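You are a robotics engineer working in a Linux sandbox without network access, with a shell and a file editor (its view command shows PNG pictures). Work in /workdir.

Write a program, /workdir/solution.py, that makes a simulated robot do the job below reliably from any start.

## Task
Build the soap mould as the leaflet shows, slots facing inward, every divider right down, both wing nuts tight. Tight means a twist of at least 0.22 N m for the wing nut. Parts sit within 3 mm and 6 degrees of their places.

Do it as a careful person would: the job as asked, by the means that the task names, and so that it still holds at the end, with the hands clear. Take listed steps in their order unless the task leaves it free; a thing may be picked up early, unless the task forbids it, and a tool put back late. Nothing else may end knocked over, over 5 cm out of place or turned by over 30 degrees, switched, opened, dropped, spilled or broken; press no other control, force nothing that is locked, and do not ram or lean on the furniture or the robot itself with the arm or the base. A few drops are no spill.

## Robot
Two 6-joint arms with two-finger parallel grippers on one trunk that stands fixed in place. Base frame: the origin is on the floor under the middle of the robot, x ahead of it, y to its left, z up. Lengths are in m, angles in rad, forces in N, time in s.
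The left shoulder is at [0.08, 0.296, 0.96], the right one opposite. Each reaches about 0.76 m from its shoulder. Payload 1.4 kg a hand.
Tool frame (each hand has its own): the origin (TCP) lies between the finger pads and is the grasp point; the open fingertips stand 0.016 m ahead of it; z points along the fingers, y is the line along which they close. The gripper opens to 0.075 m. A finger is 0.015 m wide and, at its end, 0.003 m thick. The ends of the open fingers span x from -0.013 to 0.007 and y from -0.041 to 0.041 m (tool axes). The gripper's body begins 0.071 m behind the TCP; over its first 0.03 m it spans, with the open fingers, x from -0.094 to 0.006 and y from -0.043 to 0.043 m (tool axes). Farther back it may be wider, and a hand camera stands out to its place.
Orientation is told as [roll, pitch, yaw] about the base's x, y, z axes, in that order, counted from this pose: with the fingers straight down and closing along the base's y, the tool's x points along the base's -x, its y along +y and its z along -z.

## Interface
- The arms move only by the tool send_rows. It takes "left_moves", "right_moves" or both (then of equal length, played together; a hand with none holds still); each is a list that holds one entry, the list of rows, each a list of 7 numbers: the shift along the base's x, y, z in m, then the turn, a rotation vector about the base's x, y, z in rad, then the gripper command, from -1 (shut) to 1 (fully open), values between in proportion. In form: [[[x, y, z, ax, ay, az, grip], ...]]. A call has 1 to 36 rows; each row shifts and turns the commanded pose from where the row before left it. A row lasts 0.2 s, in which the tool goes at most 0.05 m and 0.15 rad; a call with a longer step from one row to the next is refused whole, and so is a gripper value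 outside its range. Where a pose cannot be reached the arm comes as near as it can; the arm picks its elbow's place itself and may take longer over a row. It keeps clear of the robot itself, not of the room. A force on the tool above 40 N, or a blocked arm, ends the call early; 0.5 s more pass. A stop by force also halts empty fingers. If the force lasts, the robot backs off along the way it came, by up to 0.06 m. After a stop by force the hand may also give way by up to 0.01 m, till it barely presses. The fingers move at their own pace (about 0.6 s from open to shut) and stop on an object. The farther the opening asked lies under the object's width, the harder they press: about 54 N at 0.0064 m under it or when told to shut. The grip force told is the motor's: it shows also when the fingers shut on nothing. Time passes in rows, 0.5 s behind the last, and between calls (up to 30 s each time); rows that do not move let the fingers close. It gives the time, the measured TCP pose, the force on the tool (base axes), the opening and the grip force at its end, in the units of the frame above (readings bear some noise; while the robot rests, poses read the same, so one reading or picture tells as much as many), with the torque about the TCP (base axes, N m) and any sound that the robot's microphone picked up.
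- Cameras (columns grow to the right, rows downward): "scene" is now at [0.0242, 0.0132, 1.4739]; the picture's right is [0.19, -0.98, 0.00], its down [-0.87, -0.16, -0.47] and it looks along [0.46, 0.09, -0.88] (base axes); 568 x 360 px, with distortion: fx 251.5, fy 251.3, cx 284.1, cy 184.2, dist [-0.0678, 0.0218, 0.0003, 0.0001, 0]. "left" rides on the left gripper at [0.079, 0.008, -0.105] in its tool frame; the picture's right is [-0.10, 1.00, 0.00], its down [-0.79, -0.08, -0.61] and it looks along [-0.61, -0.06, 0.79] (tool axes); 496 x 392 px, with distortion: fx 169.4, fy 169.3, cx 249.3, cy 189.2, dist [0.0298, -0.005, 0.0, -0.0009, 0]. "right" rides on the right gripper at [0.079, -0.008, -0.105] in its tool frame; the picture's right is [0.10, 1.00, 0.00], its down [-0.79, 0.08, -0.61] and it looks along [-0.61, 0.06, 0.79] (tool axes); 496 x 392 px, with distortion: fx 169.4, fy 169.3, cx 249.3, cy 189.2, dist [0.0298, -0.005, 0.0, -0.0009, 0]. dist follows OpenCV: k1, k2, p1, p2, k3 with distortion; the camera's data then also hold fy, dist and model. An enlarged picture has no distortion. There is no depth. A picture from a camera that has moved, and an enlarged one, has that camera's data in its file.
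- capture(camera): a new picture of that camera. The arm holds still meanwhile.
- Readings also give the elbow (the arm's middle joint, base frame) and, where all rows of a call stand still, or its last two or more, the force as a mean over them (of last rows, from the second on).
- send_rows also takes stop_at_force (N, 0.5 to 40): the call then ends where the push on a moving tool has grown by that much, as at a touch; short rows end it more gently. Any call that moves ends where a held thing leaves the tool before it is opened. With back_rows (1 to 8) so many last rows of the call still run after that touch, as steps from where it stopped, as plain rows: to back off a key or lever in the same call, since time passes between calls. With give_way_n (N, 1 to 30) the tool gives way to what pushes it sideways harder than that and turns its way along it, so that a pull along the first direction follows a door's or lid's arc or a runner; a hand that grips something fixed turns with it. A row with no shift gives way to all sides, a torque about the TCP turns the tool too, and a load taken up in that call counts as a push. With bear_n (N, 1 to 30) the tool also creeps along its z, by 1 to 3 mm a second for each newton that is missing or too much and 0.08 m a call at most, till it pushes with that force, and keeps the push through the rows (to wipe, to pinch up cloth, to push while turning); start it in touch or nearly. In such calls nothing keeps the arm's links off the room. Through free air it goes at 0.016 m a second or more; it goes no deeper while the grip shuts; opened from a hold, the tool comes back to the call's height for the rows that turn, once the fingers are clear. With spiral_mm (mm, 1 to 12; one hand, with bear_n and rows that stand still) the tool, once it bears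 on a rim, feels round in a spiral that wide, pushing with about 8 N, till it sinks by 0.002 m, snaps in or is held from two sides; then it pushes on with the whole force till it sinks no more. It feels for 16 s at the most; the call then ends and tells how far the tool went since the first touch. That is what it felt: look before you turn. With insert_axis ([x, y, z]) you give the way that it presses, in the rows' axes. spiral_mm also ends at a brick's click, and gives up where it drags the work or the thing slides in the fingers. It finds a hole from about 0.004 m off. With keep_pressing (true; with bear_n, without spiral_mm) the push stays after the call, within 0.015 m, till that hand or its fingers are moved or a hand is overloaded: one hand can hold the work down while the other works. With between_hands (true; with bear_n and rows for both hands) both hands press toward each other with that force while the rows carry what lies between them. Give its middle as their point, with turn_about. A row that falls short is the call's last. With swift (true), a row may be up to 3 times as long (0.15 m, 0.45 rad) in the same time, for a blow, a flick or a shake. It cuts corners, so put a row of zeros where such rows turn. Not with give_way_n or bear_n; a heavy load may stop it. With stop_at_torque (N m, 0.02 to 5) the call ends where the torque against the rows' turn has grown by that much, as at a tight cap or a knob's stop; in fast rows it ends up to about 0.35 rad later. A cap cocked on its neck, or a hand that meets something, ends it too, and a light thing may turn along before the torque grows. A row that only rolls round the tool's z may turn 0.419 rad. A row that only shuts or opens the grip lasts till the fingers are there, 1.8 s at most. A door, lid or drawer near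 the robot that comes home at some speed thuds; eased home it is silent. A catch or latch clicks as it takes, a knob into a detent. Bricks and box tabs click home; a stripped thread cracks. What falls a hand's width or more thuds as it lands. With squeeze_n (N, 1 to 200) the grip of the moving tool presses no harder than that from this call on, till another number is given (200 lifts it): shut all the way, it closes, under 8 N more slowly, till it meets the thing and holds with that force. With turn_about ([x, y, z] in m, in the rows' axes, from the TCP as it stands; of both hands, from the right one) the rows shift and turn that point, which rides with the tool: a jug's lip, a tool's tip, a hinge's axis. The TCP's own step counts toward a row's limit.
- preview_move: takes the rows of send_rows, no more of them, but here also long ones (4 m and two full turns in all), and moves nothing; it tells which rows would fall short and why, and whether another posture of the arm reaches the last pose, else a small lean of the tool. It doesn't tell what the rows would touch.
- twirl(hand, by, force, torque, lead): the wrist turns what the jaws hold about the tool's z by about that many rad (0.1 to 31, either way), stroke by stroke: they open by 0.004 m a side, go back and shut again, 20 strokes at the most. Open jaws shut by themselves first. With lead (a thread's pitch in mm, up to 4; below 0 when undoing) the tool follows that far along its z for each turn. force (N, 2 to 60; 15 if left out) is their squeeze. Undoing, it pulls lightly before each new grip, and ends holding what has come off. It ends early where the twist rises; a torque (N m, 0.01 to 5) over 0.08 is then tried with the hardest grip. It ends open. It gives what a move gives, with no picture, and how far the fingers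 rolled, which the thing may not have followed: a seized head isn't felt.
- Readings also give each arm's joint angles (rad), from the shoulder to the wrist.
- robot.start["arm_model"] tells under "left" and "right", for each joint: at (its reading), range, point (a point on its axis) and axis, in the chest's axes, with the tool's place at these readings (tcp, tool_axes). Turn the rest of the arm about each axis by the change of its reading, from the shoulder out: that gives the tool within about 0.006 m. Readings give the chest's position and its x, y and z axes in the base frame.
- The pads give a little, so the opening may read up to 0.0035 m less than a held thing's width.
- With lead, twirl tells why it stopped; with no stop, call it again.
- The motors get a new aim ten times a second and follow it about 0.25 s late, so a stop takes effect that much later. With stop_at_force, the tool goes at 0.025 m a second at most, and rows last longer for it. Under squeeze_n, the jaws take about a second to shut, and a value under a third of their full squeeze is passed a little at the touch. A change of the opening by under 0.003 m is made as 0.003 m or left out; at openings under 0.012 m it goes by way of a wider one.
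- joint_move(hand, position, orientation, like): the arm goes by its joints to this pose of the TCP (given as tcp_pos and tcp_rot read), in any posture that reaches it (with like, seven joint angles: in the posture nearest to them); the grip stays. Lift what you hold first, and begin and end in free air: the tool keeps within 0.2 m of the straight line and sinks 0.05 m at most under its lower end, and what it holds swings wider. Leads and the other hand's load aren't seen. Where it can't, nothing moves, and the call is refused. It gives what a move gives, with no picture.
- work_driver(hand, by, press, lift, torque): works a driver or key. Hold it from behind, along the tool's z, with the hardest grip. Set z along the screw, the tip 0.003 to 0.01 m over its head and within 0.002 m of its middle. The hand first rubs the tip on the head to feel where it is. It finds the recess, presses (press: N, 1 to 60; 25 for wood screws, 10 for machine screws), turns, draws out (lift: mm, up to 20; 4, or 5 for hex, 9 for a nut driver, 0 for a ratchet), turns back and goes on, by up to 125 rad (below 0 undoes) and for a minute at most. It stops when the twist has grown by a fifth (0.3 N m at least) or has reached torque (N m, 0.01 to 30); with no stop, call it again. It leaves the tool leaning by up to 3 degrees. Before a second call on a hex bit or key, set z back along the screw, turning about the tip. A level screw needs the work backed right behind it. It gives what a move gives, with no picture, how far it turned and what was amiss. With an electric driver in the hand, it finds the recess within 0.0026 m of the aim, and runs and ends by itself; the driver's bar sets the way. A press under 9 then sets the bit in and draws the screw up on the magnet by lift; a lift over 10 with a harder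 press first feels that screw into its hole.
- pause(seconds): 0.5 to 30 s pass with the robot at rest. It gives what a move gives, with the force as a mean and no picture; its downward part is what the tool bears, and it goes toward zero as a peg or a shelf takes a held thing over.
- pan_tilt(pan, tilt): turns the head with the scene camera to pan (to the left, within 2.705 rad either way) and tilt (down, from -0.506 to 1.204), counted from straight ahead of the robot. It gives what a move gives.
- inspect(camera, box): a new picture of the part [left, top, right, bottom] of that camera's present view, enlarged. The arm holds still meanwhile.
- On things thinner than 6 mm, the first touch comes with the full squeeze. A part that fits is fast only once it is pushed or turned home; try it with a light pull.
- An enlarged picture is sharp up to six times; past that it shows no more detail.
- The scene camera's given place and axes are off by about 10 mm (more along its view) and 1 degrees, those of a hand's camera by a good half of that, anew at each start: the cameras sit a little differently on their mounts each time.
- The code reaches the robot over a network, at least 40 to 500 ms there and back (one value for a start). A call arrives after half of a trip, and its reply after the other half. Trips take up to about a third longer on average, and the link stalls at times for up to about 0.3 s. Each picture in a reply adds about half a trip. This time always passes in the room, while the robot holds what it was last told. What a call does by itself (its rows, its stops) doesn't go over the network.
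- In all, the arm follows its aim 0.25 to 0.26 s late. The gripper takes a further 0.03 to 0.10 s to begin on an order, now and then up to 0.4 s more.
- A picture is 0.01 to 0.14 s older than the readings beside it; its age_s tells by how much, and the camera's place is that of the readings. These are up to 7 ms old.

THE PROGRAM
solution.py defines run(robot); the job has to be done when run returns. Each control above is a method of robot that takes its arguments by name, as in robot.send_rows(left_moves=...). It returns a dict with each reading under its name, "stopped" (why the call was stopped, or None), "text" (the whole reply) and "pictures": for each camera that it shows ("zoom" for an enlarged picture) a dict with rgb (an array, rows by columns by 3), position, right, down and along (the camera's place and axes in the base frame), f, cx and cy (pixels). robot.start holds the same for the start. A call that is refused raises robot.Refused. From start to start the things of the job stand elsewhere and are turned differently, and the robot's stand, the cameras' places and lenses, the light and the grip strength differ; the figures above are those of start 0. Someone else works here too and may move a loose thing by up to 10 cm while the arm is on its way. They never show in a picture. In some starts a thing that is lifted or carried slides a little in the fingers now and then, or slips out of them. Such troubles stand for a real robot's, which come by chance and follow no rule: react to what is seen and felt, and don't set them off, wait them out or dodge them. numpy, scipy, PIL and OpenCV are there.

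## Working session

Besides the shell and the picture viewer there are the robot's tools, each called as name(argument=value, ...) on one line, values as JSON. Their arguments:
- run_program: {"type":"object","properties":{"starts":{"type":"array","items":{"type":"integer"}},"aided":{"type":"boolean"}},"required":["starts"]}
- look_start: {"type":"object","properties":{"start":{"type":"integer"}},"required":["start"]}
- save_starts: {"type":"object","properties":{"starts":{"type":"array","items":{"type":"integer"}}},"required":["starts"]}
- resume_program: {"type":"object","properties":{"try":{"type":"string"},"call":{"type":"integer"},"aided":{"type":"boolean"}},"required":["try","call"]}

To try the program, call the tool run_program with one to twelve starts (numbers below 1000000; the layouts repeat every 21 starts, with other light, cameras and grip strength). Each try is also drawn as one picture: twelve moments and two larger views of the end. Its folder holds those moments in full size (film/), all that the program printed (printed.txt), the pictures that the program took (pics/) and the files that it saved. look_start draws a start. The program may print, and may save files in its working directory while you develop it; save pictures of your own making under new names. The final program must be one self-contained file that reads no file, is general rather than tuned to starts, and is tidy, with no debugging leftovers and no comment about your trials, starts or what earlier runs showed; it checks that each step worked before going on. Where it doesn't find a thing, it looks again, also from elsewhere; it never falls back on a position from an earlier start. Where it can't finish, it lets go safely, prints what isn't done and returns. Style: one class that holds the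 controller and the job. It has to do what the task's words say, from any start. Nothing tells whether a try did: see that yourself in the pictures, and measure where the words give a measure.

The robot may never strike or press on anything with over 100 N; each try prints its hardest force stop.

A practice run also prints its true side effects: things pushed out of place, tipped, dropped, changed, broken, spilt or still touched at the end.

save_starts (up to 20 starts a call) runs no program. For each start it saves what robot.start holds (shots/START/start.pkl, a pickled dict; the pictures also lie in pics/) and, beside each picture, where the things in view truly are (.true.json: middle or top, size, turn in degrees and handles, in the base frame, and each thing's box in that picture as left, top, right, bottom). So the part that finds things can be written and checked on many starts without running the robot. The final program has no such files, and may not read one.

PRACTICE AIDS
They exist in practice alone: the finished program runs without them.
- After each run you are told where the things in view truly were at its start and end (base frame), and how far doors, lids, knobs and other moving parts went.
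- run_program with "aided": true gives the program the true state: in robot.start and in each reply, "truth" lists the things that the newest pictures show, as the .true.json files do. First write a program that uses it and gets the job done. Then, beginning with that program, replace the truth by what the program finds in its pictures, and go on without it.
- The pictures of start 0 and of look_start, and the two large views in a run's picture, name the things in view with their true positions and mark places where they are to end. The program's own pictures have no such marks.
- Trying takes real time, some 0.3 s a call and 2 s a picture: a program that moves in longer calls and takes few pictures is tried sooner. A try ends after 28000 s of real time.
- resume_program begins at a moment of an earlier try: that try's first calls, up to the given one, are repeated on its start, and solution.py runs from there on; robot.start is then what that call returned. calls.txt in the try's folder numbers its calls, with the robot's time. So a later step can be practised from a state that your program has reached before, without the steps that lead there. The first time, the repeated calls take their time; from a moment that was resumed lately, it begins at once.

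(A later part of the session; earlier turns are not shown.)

```bash
cd /workdir && cat s.py && cat x/e10.py && cat x/e9.py && cat x/dbg.py
```

```text
"""compact log: python3 s.py RUN [START] [pattern]"""
import sys,glob,re
for d in sorted(sum((glob.glob(f'runs/{int(r):03d}_start*') for r in (range(int(sys.argv[1].split('-')[0]),int(sys.argv[1].split('-')[-1])+1))),[])):
    L=open(d+'/printed.txt').read().split('\n'); out=[]; tries=0; picks=0; dr=0
    for l in L:
        if l.startswith('  from'): tries+=1
        if l.startswith('plan'): picks+=1
        if l.startswith('  dragged'): dr+=1
        m=re.match(r'== saved (.*) call (\d+)',l)
        if m:
            out.append(f"{''.join(w[0] for w in m[1].split())}{m[2]}:{picks}p{tries}t"+(f'{dr}d' if dr else '')); tries=picks=dr=0
        if l.startswith(('Setback','  in ','Not done','The mould','gave up','Nothing')) or 'Error' in l: out.append('\n    '+l[:170].replace('build > work > ','')+'\n    '*l.startswith('  in'))
    print(d[5:],' '.join(out))
SCEN=[[(SIDE,.3),(CROSS,0)],[(SIDE,.5),(SPINE,0)],[(END,.3),(CROSS,.3)],[(END,.5),(SPINE,.3)],[(SPINE,.5),(BAR,.4)],[(CROSS,.5),(BAR,.8)],
      [(SIDE,.75),(END,.15)],[(END,.75),(CROSS,0)],[(SPINE,0),(CROSS,.75)],[(CROSS,0),(BAR,.6)],[(SPINE,.75),(NUT,.75)],[(SIDE,.1),(NUT,.9)]]
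MAXT=7
def run(robot):
    import traceback
    tag=open('/workdir/x/tag.txt').read().split()
    k=None
    for j in map(int,tag[1:]):
        try: os.mkdir(f'/tmp/scen_{tag[0]}_{j}'); k=j; break
        except FileExistsError: pass
    if k is None: k=int(abs(robot.start['left_tcp_pos'][0])*1e4)%len(SCEN)
    todo=list(SCEN[k]); dropped=[]; print('scenario',k,os.getcwd())
    m,fresh=BEGIN(robot)
    def send_rows(**kw):
        _calls[0]+=1; names=[f.name for f in traceback.extract_stack()]
        for arm in m.arms:
            if todo and arm.load and arm.load.shape is todo[0][0] and arm.side+'_moves' in kw and arm.load not in dropped:
                rows=kw[arm.side+'_moves'][0]; fr=todo[0][1]
                if ('line_up' in names and 'travel' in names) if fr else ('pick' in names and 'slide' in names):
                    i=int(fr*len(rows)) if fr else 1
                    rows+=[[0,0,0,0,0,0,-1] for _ in range(min(36,i+8)-len(rows))]
                    for r in rows[i:i+3]: r[6]=2*(arm.width+0.016)/WIDE_OPEN-1
                    print('DROP',arm.load.shape.name,fr,'row',i,'of',len(rows)); todo.pop(0); dropped.append(arm.load)
        return robot.send_rows(**kw)
    m.robot.send_rows=send_rows
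    seen={}
    def capture(**kw):
        _calls[0]+=1; r=robot.capture(**kw)
        for t in r.get('truth') or []:
            key=(t['name'],tuple(t['centre']))
            if dropped and key not in seen and t.get('tilt') and t['name']!='leaflet': print('TRUTH',t['name'],t['centre'],t['yaw'],'tilt',t['tilt'])
            seen[key]=1
        return r
    m.robot.capture=capture
    for name in ('fit_in','start_nut'):
        def wrapped(part,f=getattr(MouldBuilder,name)):
            f(m,part)
            if not todo and all(p.done or p.shape is NUT and p.on for p in dropped): print('ALL RECOVERED'); raise SystemExit
        setattr(MouldBuilder,name,staticmethod(wrapped))
    try: m.build()
    except SystemExit: print('stopped')
    print('\n'*1500)
def run(robot):
    m,fresh=BEGIN(robot)
    if not fresh:
        for p in m.parts:
            if not hasattr(p,'done'): p.done=p is m.base or p.on is m.base
        rec=m.recover
        def once(): m.__dict__.pop('recover')
        if 'trouble' not in FLAGS: m.recover=once
    try: m.build()
    except SystemExit: print('gave up')
    print('\n'*1500)


import pickle,os,sys,time
np.set_printoptions(precision=2,suppress=True,linewidth=200)
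DEBUG=print
_n=[0]; _calls=[0]; KEEP=[]
_SHAPES=dict(BASE=BASE,SIDE=SIDE,END=END,SPINE=SPINE,CROSS=CROSS,BAR=BAR,NUT=NUT,BLOCK=BLOCK,LEAFLET=LEAFLET,FLOOR=FLOOR)
def _name(S): return next((k for k,v in _SHAPES.items() if v is S),None)
def _draw(v,scene,res=None,text=None):
    img=v.image.clip(0,255).astype(np.uint8)
    for k,s in res.searches:
        S,T=scene[k]; uv=project(v,apply(T,S.at[s.index]))
        for p,c,t in zip(uv,s.counts,s.trust):
            if abs(p).max()<5000: cv2.circle(img,tuple(int(round(x*8)) for x in p),6,((0,255,0) if t>.05 else (255,0,0)) if c else ((0,200,255) if t>.05 else (0,0,255)),-1,cv2.LINE_AA,3)
    if text: cv2.putText(img,text,(3,14),0,0.5,(255,255,0),1,cv2.LINE_AA)
    return img
def dev(T): g=gap(np.eye(4),T); return np.r_[g[:3]*1e3,g[3:]/DEG].round(1)
_fit=fit; _last=[None]
def fit(views,camera,doubt,bodies,covers=(),*a,**k):
    r=_fit(views,camera,doubt,bodies,covers,*a,**k); r.view,r.covers,r.shift,r.fix=views[-1],covers,np.eye(4),np.eye(4); _last[0]=r; return r
def REPORT(m,arm,what,part,r=None):
    r=r or _last[0]
    os.makedirs('dbg',exist_ok=True); _n[0]+=1
    scene=[(b.shape,b.pose if b.held else inv(r.camera)@b.pose) for b in r.bodies]
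    c=pose(apply(r.bodies[0].pose,r.bodies[0].shape.middle))
    print(f'#{_n[0]}',what,arm.side[0],_name(part.shape),f'z{r.view.f/arm.lens.f:.1f}',' '.join(f'{b.match:.2f}/{b.support:.0f}' for b in r.bodies),'shift',dev(inv(c)@r.shift@c)[[0,1,5]],'fix',dev(inv(c)@r.fix@c)[2:5],
          *(['held',dev(inv(arm.load.held)@arm.mount@r.bodies[-1].pose)] if arm.load else []))
    cv2.imwrite('dbg/%03d.jpg'%_n[0],_draw(r.view,scene,r,'%d %s %s'%(_n[0],what,_name(part.shape)))[...,::-1],[cv2.IMWRITE_JPEG_QUALITY,90])
    with open('dbg/%03d.pkl'%_n[0],'wb') as f: _P(f).dump(dict(what=what,table=r.view.table,image=r.view.image.round().clip(0,255).astype(np.uint8),f=r.view.f,centre=r.view.centre,scene=scene,camera=r.camera,
          covers=[(S if _name(S) else round(arm.width*1e3),T) for S,T in r.covers],held=[b.held for b in r.bodies]))
class _P(pickle.Pickler):
    def persistent_id(self,o): return _name(o) if isinstance(o,Record) else None
class _U(pickle.Unpickler):
    def persistent_load(self,k): return _SHAPES[k]
class Counted:
    def __init__(s,r): s.r=r; s.start=r.start; s.Refused=r.Refused
    def __getattr__(s,k):
        def f(**kw): _calls[0]+=1; return getattr(s.r,k)(**kw)
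        return f
def SAVE(m,name=''):
    d={k:v for k,v in vars(m).items() if k not in('robot','reply','recover')}
    with open(f'state{_calls[0]}.pkl','wb') as f: _P(f).dump((d,_calls[0]))
    print('== saved',name,'call',_calls[0],'t',m.reply['time'])
def TROUBLE(m):
    import traceback; print('  in',sys.exc_info()[0].__name__[:5],' > '.join(f.name for f in traceback.extract_tb(sys.exc_info()[2])),'call',_calls[0],'t',m.reply['time'])
    SAVE(m,'trouble')
    _troubles[0]+=1
    if _troubles[0]>=MAXT: raise SystemExit
_troubles=[0]; MAXT=5
def PATCH(m):
    for k,v in dict(failed=[],block_shift=0.0).items(): vars(m).setdefault(k,v)
    for p in m.parts: vars(p).setdefault('haunt',None); vars(p).setdefault('lost',False); vars(p).setdefault('thread',0.005)
    for a in m.arms:
        if not hasattr(a,'doubt') or np.array_equal(a.doubt,STEADY): a.doubt=STEADY
def BEGIN(robot):
    """fresh builder, or the one saved at the moment this run resumes from"""
    robot=Counted(robot)
    if robot.start['time']<0.5: return MouldBuilder(robot),True
    best=None
    for line in open('/workdir/x/resume.txt').read().strip().split('\n'):
        d,n=_U(open('/workdir/runs/%s_start%s/state%s.pkl'%tuple(line.split()[:3]),'rb')).load()
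        e=sum(norm(inverse(a.chain,MouldBuilder.read_pose(robot.start,a.side))[0]-a.angles) for a in d['arms'])
        if best is None or e<best[0]: best=(e,d,n,line.split())
    m=MouldBuilder.__new__(MouldBuilder); _,d,_calls[0],FLAGS[:]=best; print('resumed',FLAGS,best[0])
    vars(m).update(d); PATCH(m); m.robot=robot; m.note(robot.start); return m,False
FLAGS=[]
def LAG(m,arm):
    g=gap(forward(arm.chain,arm.aim),forward(arm.chain,arm.angles)); t=[l for l in m.reply['text'].split('\n') if 'out of reach' in l]
    if norm(g[:3])>0.03 or t or (m.reply['stopped'] and 'torque' not in m.reply['stopped']):
        print('  LAG call',_calls[0],arm.side,(g[:3]*1e3).round(),'q',(arm.aim/DEG).round(),m.reply['stopped'],t and t[0][t[0].find('('):][:120])
```

```bash
cd /workdir && cat src/h_hand.py
```

```text
    # -------------------------------------------------------------- handling

    def approach(self, arm, part, tool, opening, sink=0.0):
        """Brings the open jaws round a part, to a tool pose in its frame, looking twice on the way down."""
        arm.opening = opening
        self.travel(arm, inverse(arm.chain, raised(part.pose @ tool, 0.055))[0])
        tip = apply(part.pose @ tool, (0, 0, 0.016))
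        over = min(apply(part.pose, part.shape.corners)[:, 2].max() - tip[2] + 0.008, 0.065)
        if part.on or part.shape in (BASE, NUT):
            there = self.look(arm, part, doubt=(6 * MM, 2 * DEG))
        else:
            there = self.choose(arm, part, look_alikes(part.shape, [part.pose], [0], part.shape.slides), 0.012)
        if there:
            self.settle(arm, raised(part.pose @ tool, over), within=2 * MM)
        if not (there and self.look(arm, part, doubt=(2 * MM, 1 * DEG))):
            raise Setback(f"the {part.shape.name} is no longer in its place")
        self.settle(arm, part.pose @ tool, within=1.5 * MM, tries=2)
        if sink:
            self.slide(arm, raised(part.pose @ tool, -sink), pace=0.1, shiver=0.7)
        miss = gap(self.tool(arm), part.pose @ tool)
        DEBUG('  approach miss', dev(inv(part.pose @ tool) @ self.tool(arm)), arm.force)
        if norm(miss[:3]) > 6 * MM + sink:
            raise Setback(f"the jaws did not get round the {part.shape.name}")

    def pick(self, plan, part):
        """Takes a part up from where it lies, or out of the other hand."""
        arm, grasp, other = plan.arm, plan.grasp, self.other(plan.arm)
        self.failed.append(part.pose @ plan.approach)
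        self.approach(arm, part, plan.approach, plan.opening, grasp.sink)
        self.grip(arm, 0, squeeze_n=grasp.squeeze)
        DEBUG('  width', arm.width, grasp.width)
        if abs(arm.width - grasp.width + 1 * MM) > 2.8 * MM:
            raise Setback(f"the jaws did not shut on the {part.shape.name}")
        self.failed.pop()
        miss = gap(np.eye(4), inv(self.tool(arm)) @ part.pose @ plan.approach) * (1, 0, 1, 0, 1, 0)
        part.haunt = part.on and (part.on, inv(part.on.pose) @ part.pose)
        part.held, part.on = pose(miss[:3], turn(miss[3:])) @ inv(grasp.tool), None
        arm.load, arm.grasped = part, arm.width
        if other.load:
            other.load = None
            self.release(other, min(other.width + 0.025, WIDE_OPEN))
            self.slide(other, self.tool(other) @ pose(-0.05 * UP), pace=0.3)
        self.slide(arm, raised(self.tool(arm), 0.02), raised(self.tool(arm), 0.06), pace=0.35)
        self.check_load(arm)

    def check_load(self, arm):
        """Measures how the load sits in the jaws."""
        part = arm.load
        slack = SLIPPED * ((0.35, 1, 0.35, 1, 1, 1) if part.shape is NUT else 1)
        body = Record(shape=part.shape, pose=inv(arm.mount) @ part.held, held=True, slack=slack)
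        view = self.picture(arm, apply(body.pose, part.shape.at))
        covers = [(jaws(round(arm.width / MM)), inv(arm.mount))]
        fit([view], np.eye(4), ROUGH, [body], covers, narrowing(0.04 * view.f))
        REPORT(self, arm, 'load', part)
        if made_out([body]):
            part.held = arm.mount @ body.pose

    def drop_load(self, arm):
        """Notes that the load no longer moves with the hand."""
        if arm.load:
            arm.load.pose, arm.load.held, arm.load = self.tool(arm) @ arm.load.held, None, None

    def release(self, arm, opening):
        """Takes the strain off the arm and opens the jaws."""
        self.glide(arm, self.posture(arm))
        self.drop_load(arm)
        self.grip(arm, opening)

    def withdraw(self, arm, lift=0.055):
        here = self.tool(arm)
        self.slide(arm, raised(here, 0.02), pace=0.25, shiver=0.7)
        self.slide(arm, raised(here, lift), pace=0.6)

    def let_go(self, arm, lift=0.055):
        self.release(arm, min(arm.width + RELEASE, WIDE_OPEN))
        self.withdraw(arm, lift)

    def put_down(self, arm, frame):
        """Sets the load on the table."""
        part = arm.load
        self.travel(arm, inverse(arm.chain, raised(frame @ inv(part.held), 0.05))[0])
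        self.check_load(arm)
        self.settle(arm, raised(frame @ inv(part.held), 0.008), within=2 * MM)
        self.slide(arm, raised(frame @ inv(part.held), -0.007), pace=0.15, shiver=0.7)
        DEBUG('  put', dev(inv(frame) @ self.tool(arm) @ part.held), arm.force)
        arm.fix = raised(arm.fix, TABLE - apply(self.tool(arm) @ part.held, part.shape.corners)[:, 2].min())
        self.let_go(arm)
        rest = max(part.shape.rests, key=lambda entry: entry[2, :3] @ part.pose[2, :3])
        place = part.pose @ inv(rest)
        part.pose, part.haunt = level(*place[:2, 3], TABLE, yaw_of(place)) @ rest, None
        if not self.look(arm, part):
            raise Setback(f"the {part.shape.name} did not stay as it was set down")

    def lay_down(self, arm):
        """Sets the load on a free place that its grasp allows, upright if it can be, or else straight down."""
        part, tool = arm.load, inv(arm.load.held)
        fingers = apply(tool, jaws(round(arm.width / MM)).corners)
        for rests in ([np.eye(4)], part.shape.rests):
            frames, costs = self.spots(part, rests)
            frames = raised(frames, max(0, -apply(rests[0], fingers)[:, 2].min()))
            cost, row = self.cheapest(arm, frames[:, None] @ tool, costs[:, None], [arm.width + RELEASE], self.things())
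            if cost[0] < np.inf:
                return self.put_down(arm, frames[row[0]])
        height = apply(self.tool(arm) @ part.held, part.shape.corners)[:, 2].min() - TABLE
        self.slide(arm, raised(self.tool(arm), -height), pace=0.15, stop_at_force=10)
        self.let_go(arm)

    def hold_out(self, arm, goals, extra):
        """Holds the load in the air, top side up. Returns the other hand's plan for taking it from there to a goal."""
        part, options = arm.load, []
        postures, room = inverse(arm.chain, IN_THE_AIR @ inv(part.held))
        for k in sorted(np.flatnonzero(room > 0.06), key=lambda each: -room[each] - 2 * IN_THE_AIR[each, 2, 2]):
            part.pose = IN_THE_AIR[k]
            if len(options) < 5 and (plan := self.plan(part, goals, extra)):
                options.append((plan.cost, postures[k], plan))
        if not options:
            raise Setback(f"the {part.shape.name} cannot be handed over")
        _, posture, plan = min(options, key=lambda option: option[0])
        self.travel(arm, posture)
        self.check_load(arm)
        part.pose = self.tool(arm) @ part.held
        return plan

    def fetch(self, part, goals, extra=0.0):
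        """Gets a part into a hand that can take it to one of the goals. Returns the plan for that."""
        for attempt in range(8):
            self.make_sure(part)
            plan = self.plan(part, goals, extra) if part.pose[2, 2] > 0.7 or part.shape is NUT else None
            hand_over = not (plan or part.on or part.shape is NUT)
            if hand_over:
                plan = self.plan(part, IN_THE_AIR)
            awkward = not plan or plan.strain > 5 and attempt < 2 and self.lies_low(part)
            if awkward and not part.on and self.rake(part):
                continue
            if part.on is self.block and not (plan and (plan.direct or abs(self.block_shift) > 0.06)):
                self.move_block(-0.045 * np.sign(self.nearer_arm(part)[1] @ self.block.pose[:3, 1]))
            elif plan:
                self.pick(plan, part)
                if hand_over:
                    plan = self.hold_out(plan.arm, goals, extra)
                    self.pick(plan, part)
                if plan.direct:
                    return plan
                self.put_down(plan.arm, plan.goal)
        raise Setback(f"no grasp takes the {part.shape.name} to its place")

    def set_aside(self, part):
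        """Moves a part to a free place; a nut is stood up on the way."""
        leans = [turn([angle * DEG, 0, 0]) for angle in ((-22, 22) if part.shape is NUT else (0,))]
        rests = [pose(-UP * (part.shape.corners @ lean[2]).min(), lean) for lean in leans]
        frames, costs = self.spots(part, rests)
        plan = self.fetch(part, frames, costs[:, None])
        self.put_down(plan.arm, plan.goal)

    # -------------------------------------------------------------- shifting things along the table

    def plan_drag(self, ways, shift, things):
        """Chooses the arm and the way in for moving the shut jaws by a shift, or by the most of it, if any serve."""
        plans = []
        for arm, share in product(self.arms, (1, 0.6)):
            extra = self.effort(arm, pose(share * shift) @ ways.tools) + ways.costs + 8 * (1 - share)
            costs, rows = self.cheapest(arm, ways.tools, extra, ways.openings, things)
            way = rows[costs.argmin()], costs.argmin()
            plans.append(Record(cost=costs.min(), arm=arm, tool=ways.tools[way], opening=ways.openings[way],
                                shift=share * shift))
        return min((plan for plan in plans if plan.cost < np.inf), key=lambda plan: plan.cost, default=None)

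    def drag(self, plan, part):
        """Carries out such a plan at a part. Returns how far the hand went."""
        if not plan:
            raise Setback(f"the {part.shape.name} is out of reach")
        arm = plan.arm
        self.approach(arm, part, inv(part.pose) @ plan.tool, plan.opening, 0 if plan.opening else 3 * MM)
        self.grip(arm, 0, squeeze_n=200)
        if plan.opening and arm.width < 1.5 * MM:
            raise Setback(f"the jaws did not shut on the {part.shape.name}")
        start = self.tool(arm)
        self.slide(arm, moved(start, plan.shift + unit(plan.shift) * (0.01 if part is self.base else 0.005)), pace=0.25)
        done = (self.tool(arm) - start)[:3, 3] * (1, 1, 0)
        DEBUG('  dragged', part.shape.name, arm.side, plan.shift * 1e3, done * 1e3, arm.force)
        self.let_go(arm, 0.075)
        return done

    def rake(self, part):
        """Pushes a part that is hard to reach toward the middle of the table with the shut jaws. Says if it could."""
        corners, middle = apply(part.pose, part.shape.corners), apply(part.pose, part.shape.middle)
        blocked = np.any([footprint(apply(frame, shape.corners), 0.02) for shape, frame in self.things(part)], 0)
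        wish = unit(np.array([0.38 - middle[0], np.clip(middle[1], -0.3, 0.3) - middle[1], 0]))
        ways = turn(np.outer((0, 25, -25, 50, -50, 75, -75), UP * DEG)) @ wish
        swept = [(blocked & footprint(np.vstack([corners, corners + 0.06 * each]))).sum() for each in ways]
        way = ways[np.argmin(swept - 100 * ways @ wish)]
        rim = ((part.shape.high - part.shape.middle) / np.abs(way @ part.pose[:3, :3]).clip(1e-3)).min()
        outward = unit(self.nearer_arm(part)[1])
        axes = turn(UP * np.arctan2(outward[1], outward[0])) @ np.array(
            [turn([0, -lean * DEG, 0]) @ turn(UP * roll * DEG) @ FINGERS_DOWN
             for lean, roll in product((-25, 0, 15, 30, 40, 50), range(-90, 91, 45))])
        gaps, along = np.array(list(product((0.012, 0.02, 0.028, 0.036), (0, 0.7, -0.7)))).T[..., None]
        tips = middle - (rim + gaps) * way + along * part.shape.high[0] * part.pose[:3, 0]
        tools = pose(tips[:, None] - 0.016 * axes[:, :, 2], axes)
        tools[..., 2, 3] += TABLE + 0.6 * (middle[2] - TABLE) - (tools[..., 2, :] @ TIP_ENDS.T).min(-1)
        ways_in = Record(tools=tools, costs=100 * gaps + 20 * np.abs(along), openings=np.zeros(tools.shape[:2]))
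        plan = self.plan_drag(ways_in, 0.08 * way, self.things())
        if plan:
            done = self.drag(plan, part)
            part.pose = moved(part.pose, done - 0.015 * way)
            yaws = [0] if part.shape is NUT else np.arange(-45, 46, 15) * DEG
            part.guesses = look_alikes(part.shape, [part.pose], yaws)
        return bool(plan)

    def move_block(self, way):
        """Shifts the block across its slots, by the nearest divider in it. block_shift sums up these ways."""
        group = self.group(self.block)
        part = min(group[1:], key=lambda each: norm(self.nearer_arm(each)[1]))
        self.make_sure(part)
        across = self.block.pose[:3, 1]
        plan = self.plan_drag(self.ways_in(part, part.shape.grasps), way * across, self.things(part))
        done = self.drag(plan, part)
        for member in group:
            member.pose = moved(member.pose, done)
        self.block_shift += done @ across
        self.block_shift *= abs(self.block_shift) > 0.012
        if not self.look(plan.arm, part, doubt=(8 * MM, 5 * DEG)):
            raise Setback("the divider block is not where it was pulled to")

    def choose_way(self):
        """Poses that lead the base, clear of the dividers' block, to where both arms can work all over it."""
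        start, rack = self.base.pose, self.group(self.block)
        space = space_round(np.any([footprint(apply(part.pose, part.shape.corners)) for part in rack], 0))
        yaw = yaw_of(start) + wrap(np.pi / 2 - yaw_of(start), np.pi)
        rim, best, least = BASE.at[BASE.at[:, 2] < 5 * MM], None, np.inf
        loose = [apply(part.pose, part.shape.corners) for part in self.parts if part.shape in LOOSE and not part.on]
        for x, y in product(np.arange(0.35, 0.5, 0.01), np.arange(-0.06, 0.19, 0.02)):
            first, end, place = np.r_[start[:2, 3], yaw_of(start)], np.array([x, y, yaw]), level(x, y, TABLE, yaw)
            stretch = self.stretch(place @ np.array(NUT.seats)).max()
            remote = 2 * x + abs(y) + 8 * max(0, y - 0.1) + 30 * max(0, stretch - 0.44)
            if remote > least or not self.top[cells_of(apply(place, 1.08 * rim))].all():
                continue
            for bend, via in enumerate(((first + end) / 2, (x, first[1], yaw), (first[0], y, yaw))):
                stages = np.r_[np.linspace(first, via, 12), np.linspace(via, end, 12)]
                way = [level(a, b, TABLE, c) for a, b, c in stages]
                gaps = np.array([space[cells_of(apply(frame, rim))].min() for frame in way])
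                tight = (min(0.04, gaps[0]) - gaps.min()).clip(0) + (0.04 - gaps[-1]).clip(0)
                tight += 4 * (min(0.012, gaps[0]) - gaps.min()).clip(0)
                swept = np.concatenate([apply(frame, 1.25 * rim[::8]) for frame in way])
                inside = hull_planes(np.vstack([swept - UP, swept + UP]))[None]
                in_the_way = sum(depth_in(inside, corners).max() > 0 for corners in loose)
                cost = remote + 0.02 * bool(bend) + 8 * tight + 0.04 * in_the_way
                if cost < least:
                    best, least = way, cost
        if not best:
            raise Setback("there is no room to work on the base")
        return best

    def pull_base(self, stud, shift):
        """Pulls the base along the table by a stud or, if that is out of reach, lengthwise by the other one."""
        for stud, shift in ((stud, shift), (stud * (-1, 1, 1), -0.4 * stud[0] * self.base.pose[:3, 0])):
            ways = self.ways_in(self.base, [grasp for grasp in BASE.grasps if grasp.tool[0, 3] * stud[0] > 0])
            if plan := self.plan_drag(ways, shift, self.things()):
                break
        done = self.drag(plan, self.base)
        before, lever = self.base.pose, 1.8 * self.base.pose[:3, :3] @ stud
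        spin = np.arctan2(np.cross(lever, done)[2], lever @ (lever + done))
        self.base.pose = about(apply(before, stud), UP * spin, done) @ before
        if not self.look(plan.arm, self.base, doubt=(15 * MM, 6 * DEG)):
            raise Setback("the base is not where it was pulled to")
        DEBUG('  spin', spin / DEG, wrap(yaw_of(self.base.pose) - yaw_of(before)) / DEG)

    def bring_base(self):
        """Clears the way and draws the base within good reach."""
        way = self.choose_way()
        self.reserved = np.any([footprint(apply(frame, BASE.corners), 0.025) for frame in way], 0)
        for part in self.parts:
            in_the_way = (self.reserved & footprint(apply(part.pose, part.shape.corners))).any()
            if part.shape in LOOSE and not part.on and in_the_way:
                self.set_aside(part)
        studs = np.array([seat[:3, 3] for seat in NUT.seats])
        track = np.array([apply(frame, studs) for frame in way])
        for _ in range(30):
            shifts = track - apply(self.base.pose, studs)
            lengths = norm(shifts, axis=2).max(1)
            DEBUG('base', self.base.pose[:2, 3] * 1e3, yaw_of(self.base.pose) / DEG, 'left', lengths[-1])
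            if lengths[-1] < (0.015 if self.stretch(self.base.pose @ np.array(NUT.seats)).max() < 0.46 else 0.007):
                self.reserved, self.base.done, self.workplace = False, True, self.base.pose
                return
            ahead = shifts[np.flatnonzero(lengths <= max(0.075, lengths.min() + 0.02))[-1]]
            pull = norm(ahead, axis=1) + 0.3 * (ahead * unit(studs * (1, 0, 0) @ self.base.pose[:3, :3].T)).sum(1)
            self.pull_base(studs[pull.argmax()], ahead[pull.argmax()])
        raise Setback("the base would not come nearer")

    # -------------------------------------------------------------- fitting the parts

    def watch(self, arm, part, frame, tools):
        """Brings an arm's camera to where it sees best how high a part is. The other hand keeps to the tool poses."""
        other, point = self.other(arm), apply(frame, part.shape.middle + UP * part.shape.drop / 2)
        hands = [self.hand(tool, other.width, other.load) for tool in tools]
        bones = [skeleton(other.chain, self.solve(other, tool)[0]) for tool in tools]
        arm.fix, arm.opening, options = np.eye(4), WIDE_OPEN, []
        postures = self.vantages(arm, point, 0.26)
        along, across, up = (((forward(arm.chain, postures) @ arm.mount)[:, :3, 3] - point) @ frame[:3, :3]).T ** 2
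        across += along * (1 if part.shape is NUT else 0.05)
        for posture in postures[np.argsort(-across / (across + up) / np.sqrt(along + across + up))]:
            tool = forward(arm.chain, posture)
            hand = self.hand(tool, WIDE_OPEN)
            if (all(norm(posture - option[1]) > 0.3 for option in options)
                    and min(elbow_room(skeleton(arm.chain, posture), each) for each in bones) > 0
                    and self.room(hand, sum(hands, []), 0.05) >= 0.05 and self.room(hand, self.things()) >= 0.03):
                back = inv(tool @ arm.mount)
                scene = [(shape, back @ place) for shape, place in self.things() + hands[0] + hand[:1]]
                rises = edges_in_sight(part.shape, back @ frame, scene)[1][:, 2]
                options.append((np.square(rises).sum() / norm(apply(back, point)), posture))
                if len(options) == 15:
                    break
        if options:
            self.travel(arm, max(options, key=lambda option: option[0])[1], alone=False)
        DEBUG('  watch', np.array([round(o[0]) for o in options]), self.camera(arm)[:3, 3])

    def side_view(self, arm, part):
        """Measures with an arm's camera how high and how level a part is over the base. Returns its pose, if seen."""
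        other, camera = self.other(arm), self.camera(arm)
        frame = self.tool(other) @ part.held if other.load else part.pose
        bodies = [self.body(each) for each in self.group(self.base) if each is not part]
        bodies.append(Record(shape=part.shape, pose=frame, held=False, slack=SINKING))
        hands = self.hand(self.tool(other), other.width) + self.hand(self.tool(arm), arm.width)[:1]
        covers = [(shape, inv(camera) @ place) for shape, place in hands + [self.floor]]
        points = apply(self.base.pose, BASE.at)
        points = points[norm((points - frame[:3, 3])[:, :2], axis=1) < 0.04 + 2 * part.shape.high[0]]
        view = self.picture(arm, apply(inv(camera), np.vstack([points, apply(frame, part.shape.corners)])), 9)
        result = fit([view], camera, 3 * STEADY, bodies, covers, narrowing(0.03 * view.f))
        REPORT(self, arm, 'side', part)
        DEBUG('   change', dev(inv(frame) @ bodies[-1].pose))
        if not made_out(bodies[:-1]) or bodies[-1].support < 20:
            return None
        arm.fix = result.camera @ inv(camera) @ arm.fix
        if other.load:
            part.held = inv(self.tool(other)) @ bodies[-1].pose
        if other.load and part.shape in WALLS:
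            turned = Record(shape=part.shape, pose=bodies[-1].pose @ HALF_TURN, held=False, slack=PLAY)
            fit([view], result.camera, STEADY, bodies[:-1] + [turned], covers, (3, 2))
            DEBUG('   facing', bodies[-1].score - turned.score)
            if turned.score > bodies[-1].score + CLEAR_LEAD:
                part.held = part.held @ HALF_TURN
                raise Setback(f"the {part.shape.name} faces the wrong way")
        return bodies[-1].pose

    def over_seat(self, arm, seat, height, aside=(0, 0)):
        """The tool's pose that has the load at a height over its seat."""
        return self.base.pose @ seat @ pose((*aside, height)) @ inv(arm.load.held)

    def sight_seat(self, arm, seat, doubt):
        """Measures the load and its seat through the holding hand's camera, the end under the camera closely."""
        part = arm.load
        frames = self.base.pose @ seat, self.tool(arm) @ part.held
        points = np.vstack([apply(frame, part.shape.at) for frame in frames])
        _, down, along = apply(inv(self.camera(arm)), points).T
        nearest = points[down / along < (down / along).min() + 0.25]
        spots = [points, nearest] if doubt[0] < 3 * MM else [np.vstack([points, apply(self.base.pose, BASE.corners)])]
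        if not self.look(arm, self.base, *spots, doubt=doubt):
            raise Setback("the base is no longer in its place")

    def height_over(self, arm, part, seat):
        """How far the part's higher end is from being right down, as an arm sees it or the other one feels it."""
        frame, other = self.side_view(arm, part), self.other(arm)
        if frame is None and not other.load:
            return np.inf
        frame = inv(self.base.pose @ seat) @ (self.tool(other) @ part.held if other.load else frame)
        DEBUG('  at', dev(frame), other.force)
        return frame[2, 3] + abs(frame[2, 0]) * part.shape.high[0]

    def line_up(self, arm, seat):
        """Brings the load over its seat, which is a pose in the base's frame."""
        self.travel(arm, inverse(arm.chain, self.over_seat(arm, seat, max(arm.load.shape.drop + 0.025, 0.05)))[0])
        self.check_load(arm)
        self.sight_seat(arm, seat, (6 * MM, 2 * DEG))

    def feel_in(self, arm, seat, rim, radius):
        """Sets the load lightly on a rim at a height over its seat, and circles there so that it drops in."""
        self.settle(arm, self.over_seat(arm, seat, rim + 0.005))
        self.sight_seat(arm, seat, (2 * MM, 0.7 * DEG))
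        self.settle(arm, self.over_seat(arm, seat, rim + 0.0015), within=0.9 * MM)
        DEBUG('  from', dev(inv(self.base.pose @ seat) @ self.tool(arm) @ arm.load.held))
        circling = [self.over_seat(arm, seat, rim - 0.004, radius * spot) for spot in SPIRAL[:None if radius else 1]]
        self.slide(arm, *circling, self.over_seat(arm, seat, rim - 0.009), pace=0.05, shiver=1)

    def lower(self, arm, seat, depth, more_tools=()):
        """Lowers the load into its seat, watched by the other hand, until it is less than a depth over it."""
        part, rim, other = arm.load, arm.load.shape.drop, self.other(arm)
        self.line_up(arm, seat)
        part.haunt = None if part.shape is NUT else (self.base, seat)
        tools = [self.over_seat(arm, seat, height) for height in (0, 0.04, 0.09)]
        self.watch(other, part, self.base.pose @ seat, [*tools, *more_tools])
        self.side_view(other, part)
        for radius in FEELING:
            self.feel_in(arm, seat, rim, radius)
            height = self.height_over(other, part, seat)
            if height < rim - 2.2 * MM:
                self.slide(arm, self.over_seat(arm, seat, depth - 0.011), pace=0.12, shiver=1, stop_at_force=15)
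                height = self.height_over(other, part, seat)
            if height < depth:
                return
            rim = min(height, part.shape.drop)
        raise Setback(f"the {part.shape.name} would not go in")

    def insert(self, arm, seat):
        """Puts the load into its seat, lets go, and makes sure that it is right down."""
        part, other = arm.load, self.other(arm)
        self.lower(arm, seat, 3.3 * MM)
        self.let_go(arm)
        part.pose, part.on = self.base.pose @ seat, self.base
        if self.height_over(other, part, seat) > 1.8 * MM:
            self.rest(other)
            self.watch(arm, part, part.pose, [self.tool(other)])
            if (height := self.height_over(arm, part, seat)) > 2 * MM:
                part.pose = raised(part.pose, min(height, 0.005))
                raise Setback(f"the {part.shape.name} did not stay right down")

    def free_seats(self, part):
        placed = [inv(self.base.pose) @ other.pose for other in self.group(self.base)
                  if other.shape is part.shape and other is not part]
        return [seat for seat in part.shape.seats if all(norm((seat - frame)[:2, 3]) > 0.025 for frame in placed)]

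    def fit_in(self, part):
        """Puts a part into one of the free seats."""
        seats = self.free_seats(part)
        if part.shape not in WALLS:
            seats += [seat @ HALF_TURN for seat in seats]
        while self.block_shift and self.group(part) == [self.block, part]:
            self.move_block(-np.clip(self.block_shift, -0.05, 0.05))
        plan = self.fetch(part, self.base.pose @ np.array(seats))
        self.insert(plan.arm, seats[plan.index])
        part.done = True
```

```bash
cd /workdir && python3 s.py 49; grep -h scenario runs/049_start*/printed.txt
```

```text
049_start0 s97:0p0t 
    Setback: the wing nut is no longer in its place. 
      in Runti bring_base > set_aside > fetch > pick > approach call 135 t 223.0
     t135:3p0t s198:0p0t b317:2p0t6d 
    Setback: the long side slipped out of the jaws. 
      in Runti wrapped > fit_in > insert > lower > line_up > travel > glide > send call 326 t 567.2
     t326:1p0t s385:0p0t ls452:6p3t ls500:2p1t 
    Setback: the short end cannot be handed over. 
      in Runti wrapped > fit_in > fetch > hold_out call 511 t 888.6
     t511:1p0t 
    Setback: the short end did not stay as it was set down. 
      in Runti recover > free_hands > lay_down > put_down call 522 t 915.8
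     t522:0p0t s579:0p0t 
    Setback: the short end cannot be handed over. 
      in Runti wrapped > fit_in > fetch > hold_out call 590 t 1024.9
     t590:1p0t s654:0p0t 
    Setback: the short end cannot be handed over. 
      in Runti wrapped > fit_in > fetch > hold_out call 665 t 1159.2
     t665:1p0t 
    Setback: the short end did not stay as it was set down. 
      in Runti recover > free_hands > lay_down > put_down call 676 t 1185.7
     t676:0p0t
049_start1 s100:0p0t b226:3p0t5d ls256:1p1t ls287:1p1t se318:1p1t se369:2p1t 
    Setback: the long divider slipped out of the jaws. 
      in Runti wrapped > fit_in > insert > lower > line_up > travel > glide > send call 379 t 786.5
     t379:1p0t 
    Setback: a long divider is nowhere to be seen. 
      in Runti recover > search_table call 519 t 1035.8
     t519:0p0t 
    Setback: a long divider is nowhere to be seen. 
      in Runti recover > search_table call 655 t 1278.5
     t655:0p0t 
    Setback: a long divider is nowhere to be seen. 
      in Runti recover > search_table call 791 t 1522.3
     t791:0p0t 
    Setback: a long divider is nowhere to be seen. 
      in Runti recover > search_table call 926 t 1759.1
     t926:0p0t 
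    Setback: a long divider is nowhere to be seen. 
      in Runti recover > search_table call 1062 t 2002.6
     t1062:0p0t s1115:0p0t 
    Setback: no grasp takes the long divider to its place. 
      in Runti wrapped > fit_in > fetch call 1115 t 2097.9
     t1115:0p0t
049_start11 s97:0p0t b232:2p0t7d ls261:1p1t ls290:1p1t 
    Setback: the short end slipped out of the jaws. 
      in Runti wrapped > fit_in > insert > lower > line_up > travel > glide > send call 302 t 581.9
     t302:1p0t s355:0p0t 
    Setback: the short end is no longer in its place. 
      in Runti wrapped > fit_in > fetch > pick > approach call 371 t 710.1
     t371:6p0t 
    Setback: the short end did not stay as it was set down. 
      in Runti recover > free_hands > lay_down > put_down call 382 t 735.0
     t382:0p0t s439:0p0t se503:7p1t 
    Setback: the jaws did not get round the short end. 
      in Runti wrapped > fit_in > fetch > pick > approach call 524 t 1019.9
     t524:5p0t 
    Setback: the short end did not stay as it was set down. 
      in Runti recover > free_hands > lay_down > put_down call 536 t 1050.0
     t536:0p0t s590:0p0t 
    Setback: the jaws did not shut on the short end. 
      in Runti wrapped > fit_in > fetch > pick call 613 t 1199.9
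     t613:6p0t 
    Setback: the short end did not stay as it was set down. 
      in Runti recover > free_hands > lay_down > put_down call 625 t 1229.6
     t625:0p0t
049_start12 s99:0p0t b177:2p0t3d 
    Setback: the long side slipped out of the jaws. 
      in Runti wrapped > fit_in > insert > lower > line_up > travel > glide > send call 187 t 328.5
     t187:1p0t s252:0p0t ls320:6p4t ls370:2p1t se399:1p1t se430:1p1t 
    Setback: the long divider slipped out of the jaws. 
      in Runti wrapped > fit_in > fetch > pick > slide > glide > send call 439 t 764.3
     t439:1p0t s492:0p0t
049_start17 s112:0p0t b251:3p0t6d ls283:1p1t ls315:1p1t 
    Setback: the short end is no longer in its place. 
      in Runti wrapped > fit_in > fetch > pick > approach call 318 t 571.2
     t318:1p0t s448:0p0t se477:1p1t se507:1p1t 
    Setback: the long divider slipped out of the jaws. 
      in Runti wrapped > fit_in > fetch > pick > slide > glide > send call 518 t 907.8
     t518:1p0t s577:0p0t ld610:1p1t 
    Setback: the cross divider slipped out of the jaws. 
      in Runti wrapped > fit_in > insert > lower > line_up > travel > glide > send call 622 t 1097.2
     t622:1p0t s682:0p0t 
    Setback: the cross divider is no longer in its place. 
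      in Runti wrapped > fit_in > fetch > pick > approach call 699 t 1230.0
     t699:6p0t s766:0p0t
049_start18 s97:0p0t 
    Setback: the wing nut did not stay as it was set down. 
      in Runti bring_base > set_aside > put_down call 136 t 214.1
     t136:2p0t s200:0p0t b255:0p0t4d ls285:1p1t ls317:1p1t se346:1p1t se406:2p2t 
    Setback: the long divider slipped out of the jaws. 
      in Runti wrapped > fit_in > insert > lower > line_up > travel > glide > send call 416 t 655.1
     t416:1p0t 
    Setback: a long divider is nowhere to be seen. 
      in Runti recover > search_table call 554 t 834.0
     t554:0p0t 
    Setback: a long divider is nowhere to be seen. 
      in Runti recover > search_table call 688 t 1008.1
     t688:0p0t 
    Setback: a long divider is nowhere to be seen. 
      in Runti recover > search_table call 822 t 1180.9
     t822:0p0t 
    Setback: a long divider is nowhere to be seen. 
      in Runti recover > search_table call 956 t 1353.3
     t956:0p0t s1006:0p0t 
    Setback: the long divider is no longer in its place. 
      in Runti wrapped > fit_in > fetch > pick > approach call 1009 t 1428.4
     t1009:1p0t
049_start19 s97:0p0t b188:2p0t4d 
    Setback: the long side slipped out of the jaws. 
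      in Runti wrapped > fit_in > insert > lower > line_up > travel > glide > send call 197 t 355.6
     t197:1p0t s260:0p0t ls304:6p1t ls354:2p1t 
    Setback: the short end slipped out of the jaws. 
      in Runti wrapped > fit_in > insert > lower > line_up > travel > glide > send call 366 t 662.9
     t366:1p0t s419:0p0t
049_start2 s97:0p0t b202:2p0t5d ls231:1p1t ls262:1p1t se295:1p1t se346:2p1t ld375:1p1t 
    Setback: the cross divider slipped out of the jaws. 
      in Runti wrapped > fit_in > insert > lower > line_up > travel > glide > send call 385 t 658.6
     t385:1p0t s439:0p0t 
    Setback: the cross divider cannot be handed over. 
      in Runti wrapped > fit_in > fetch > hold_out call 451 t 756.9
     t451:1p0t s512:0p0t 
    Setback: the cross divider cannot be handed over. 
      in Runti wrapped > fit_in > fetch > hold_out call 522 t 870.3
     t522:1p0t s585:0p0t 
    Setback: the cross divider cannot be handed over. 
      in Runti wrapped > fit_in > fetch > hold_out call 597 t 997.1
     t597:1p0t s660:0p0t 
    Setback: the cross divider cannot be handed over. 
      in Runti wrapped > fit_in > fetch > hold_out call 671 t 1116.3
     t671:1p0t s733:0p0t 
    Setback: the cross divider cannot be handed over. 
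      in Runti wrapped > fit_in > fetch > hold_out call 744 t 1232.5
     t744:1p0t s805:0p0t 
    Setback: the cross divider cannot be handed over. 
      in Runti wrapped > fit_in > fetch > hold_out call 817 t 1349.7
     t817:1p0t
049_start3 s98:0p0t b230:2p0t7d ls261:1p1t 
    Setback: the long side slipped out of the jaws. 
      in Runti wrapped > fit_in > fetch > pick > slide > glide > send call 269 t 431.2
     t269:1p0t s330:0p0t ls360:1p1t 
    Setback: the short end slipped out of the jaws. 
      in Runti wrapped > fit_in > insert > lower > line_up > travel > glide > send call 370 t 585.4
     t370:1p0t s423:0p0t 
    Setback: the short end cannot be handed over. 
      in Runti wrapped > fit_in > fetch > hold_out call 434 t 677.2
     t434:1p0t 
    Setback: the short end did not stay as it was set down. 
      in Runti recover > free_hands > lay_down > put_down call 445 t 700.3
     t445:0p0t s502:0p0t 
    Setback: the short end cannot be handed over. 
      in Runti wrapped > fit_in > fetch > hold_out call 513 t 796.8
     t513:1p0t 
    Setback: the short end did not stay as it was set down. 
      in Runti recover > free_hands > lay_down > put_down call 524 t 823.4
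     t524:0p0t s581:0p0t se654:3p2t se685:1p1t ld732:1p3t 
    Setback: the cross divider slipped out of the jaws. 
      in Runti wrapped > fit_in > insert > lower > line_up > travel > glide > send call 742 t 1201.0
     t742:1p0t
049_start5 s98:0p0t b238:4p0t5d ls268:1p1t ls300:1p1t 
    Setback: the short end slipped out of the jaws. 
      in Runti wrapped > fit_in > insert > lower > line_up > travel > glide > send call 311 t 562.6
     t311:1p0t s363:0p0t se395:1p1t se446:2p1t 
    Setback: the long divider slipped out of the jaws. 
      in Runti wrapped > fit_in > insert > lower > line_up > travel > glide > send call 457 t 828.1
     t457:1p0t s510:0p0t
049_start7 s99:0p0t b215:2p0t6d 
    Setback: the long side slipped out of the jaws. 
      in Runti wrapped > fit_in > insert > lower > line_up > travel > glide > send call 224 t 366.0
     t224:1p0t s288:0p0t ls327:1p2t ls358:1p1t se388:1p1t 
    Setback: the short end faces the wrong way. 
      in Runti wrapped > fit_in > insert > lower > height_over > side_view call 414 t 669.5
     t414:1p1t s477:0p0t se518:1p2t ld547:1p1t cd576:1p1t cd609:1p1t cd638:1p1t cb677:1p2t 
    Setback: the clamp bar is no longer in its place. 
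      in Runti wrapped > fit_in > fetch > pick > approach call 683 t 1113.1
     t683:1p0t s730:0p0t cb763:1p1t 
    Setback: the wing nut slipped out of the jaws. 
      in Runti fasten > wrapped > start_nut > lower > line_up > travel > glide > send call 797 t 1304.2
     t797:2p0t s846:0p0t 
    Setback: the wing nut is no longer in its place. 
      in Runti fasten > wrapped > start_nut > fetch > pick > approach call 851 t 1392.5
     t851:1p0t 
    Setback: a wing nut is nowhere to be seen. 
      in Runti recover > search_table call 971 t 1558.8
     t971:0p0t 
    Setback: a wing nut is nowhere to be seen. 
      in Runti recover > search_table call 1087 t 1720.3
     t1087:0p0t
049_start8 s106:0p0t b247:4p0t5d ls277:1p1t ls308:1p1t se345:1p2t se392:2p1t ld420:1p1t 
    Setback: the cross divider slipped out of the jaws. 
      in Runti wrapped > fit_in > fetch > pick > slide > glide > send call 429 t 707.3
     t429:1p0t s481:0p0t cd510:1p1t cd539:1p1t cd567:1p1t 
    Setback: the clamp bar slipped out of the jaws. 
      in Runti wrapped > fit_in > insert > lower > line_up > travel > glide > send call 578 t 941.1
     t578:1p0t s624:0p0t
scenario 0 /workdir/runs/049_start0
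scenario 10 /workdir/runs/049_start1
scenario 7 /workdir/runs/049_start11
scenario 1 /workdir/runs/049_start12
scenario 8 /workdir/runs/049_start17
scenario 4 /workdir/runs/049_start18
scenario 6 /workdir/runs/049_start19
scenario 5 /workdir/runs/049_start2
scenario 2 /workdir/runs/049_start3
scenario 3 /workdir/runs/049_start5
scenario 11 /workdir/runs/049_start7
scenario 9 /workdir/runs/049_start8
```

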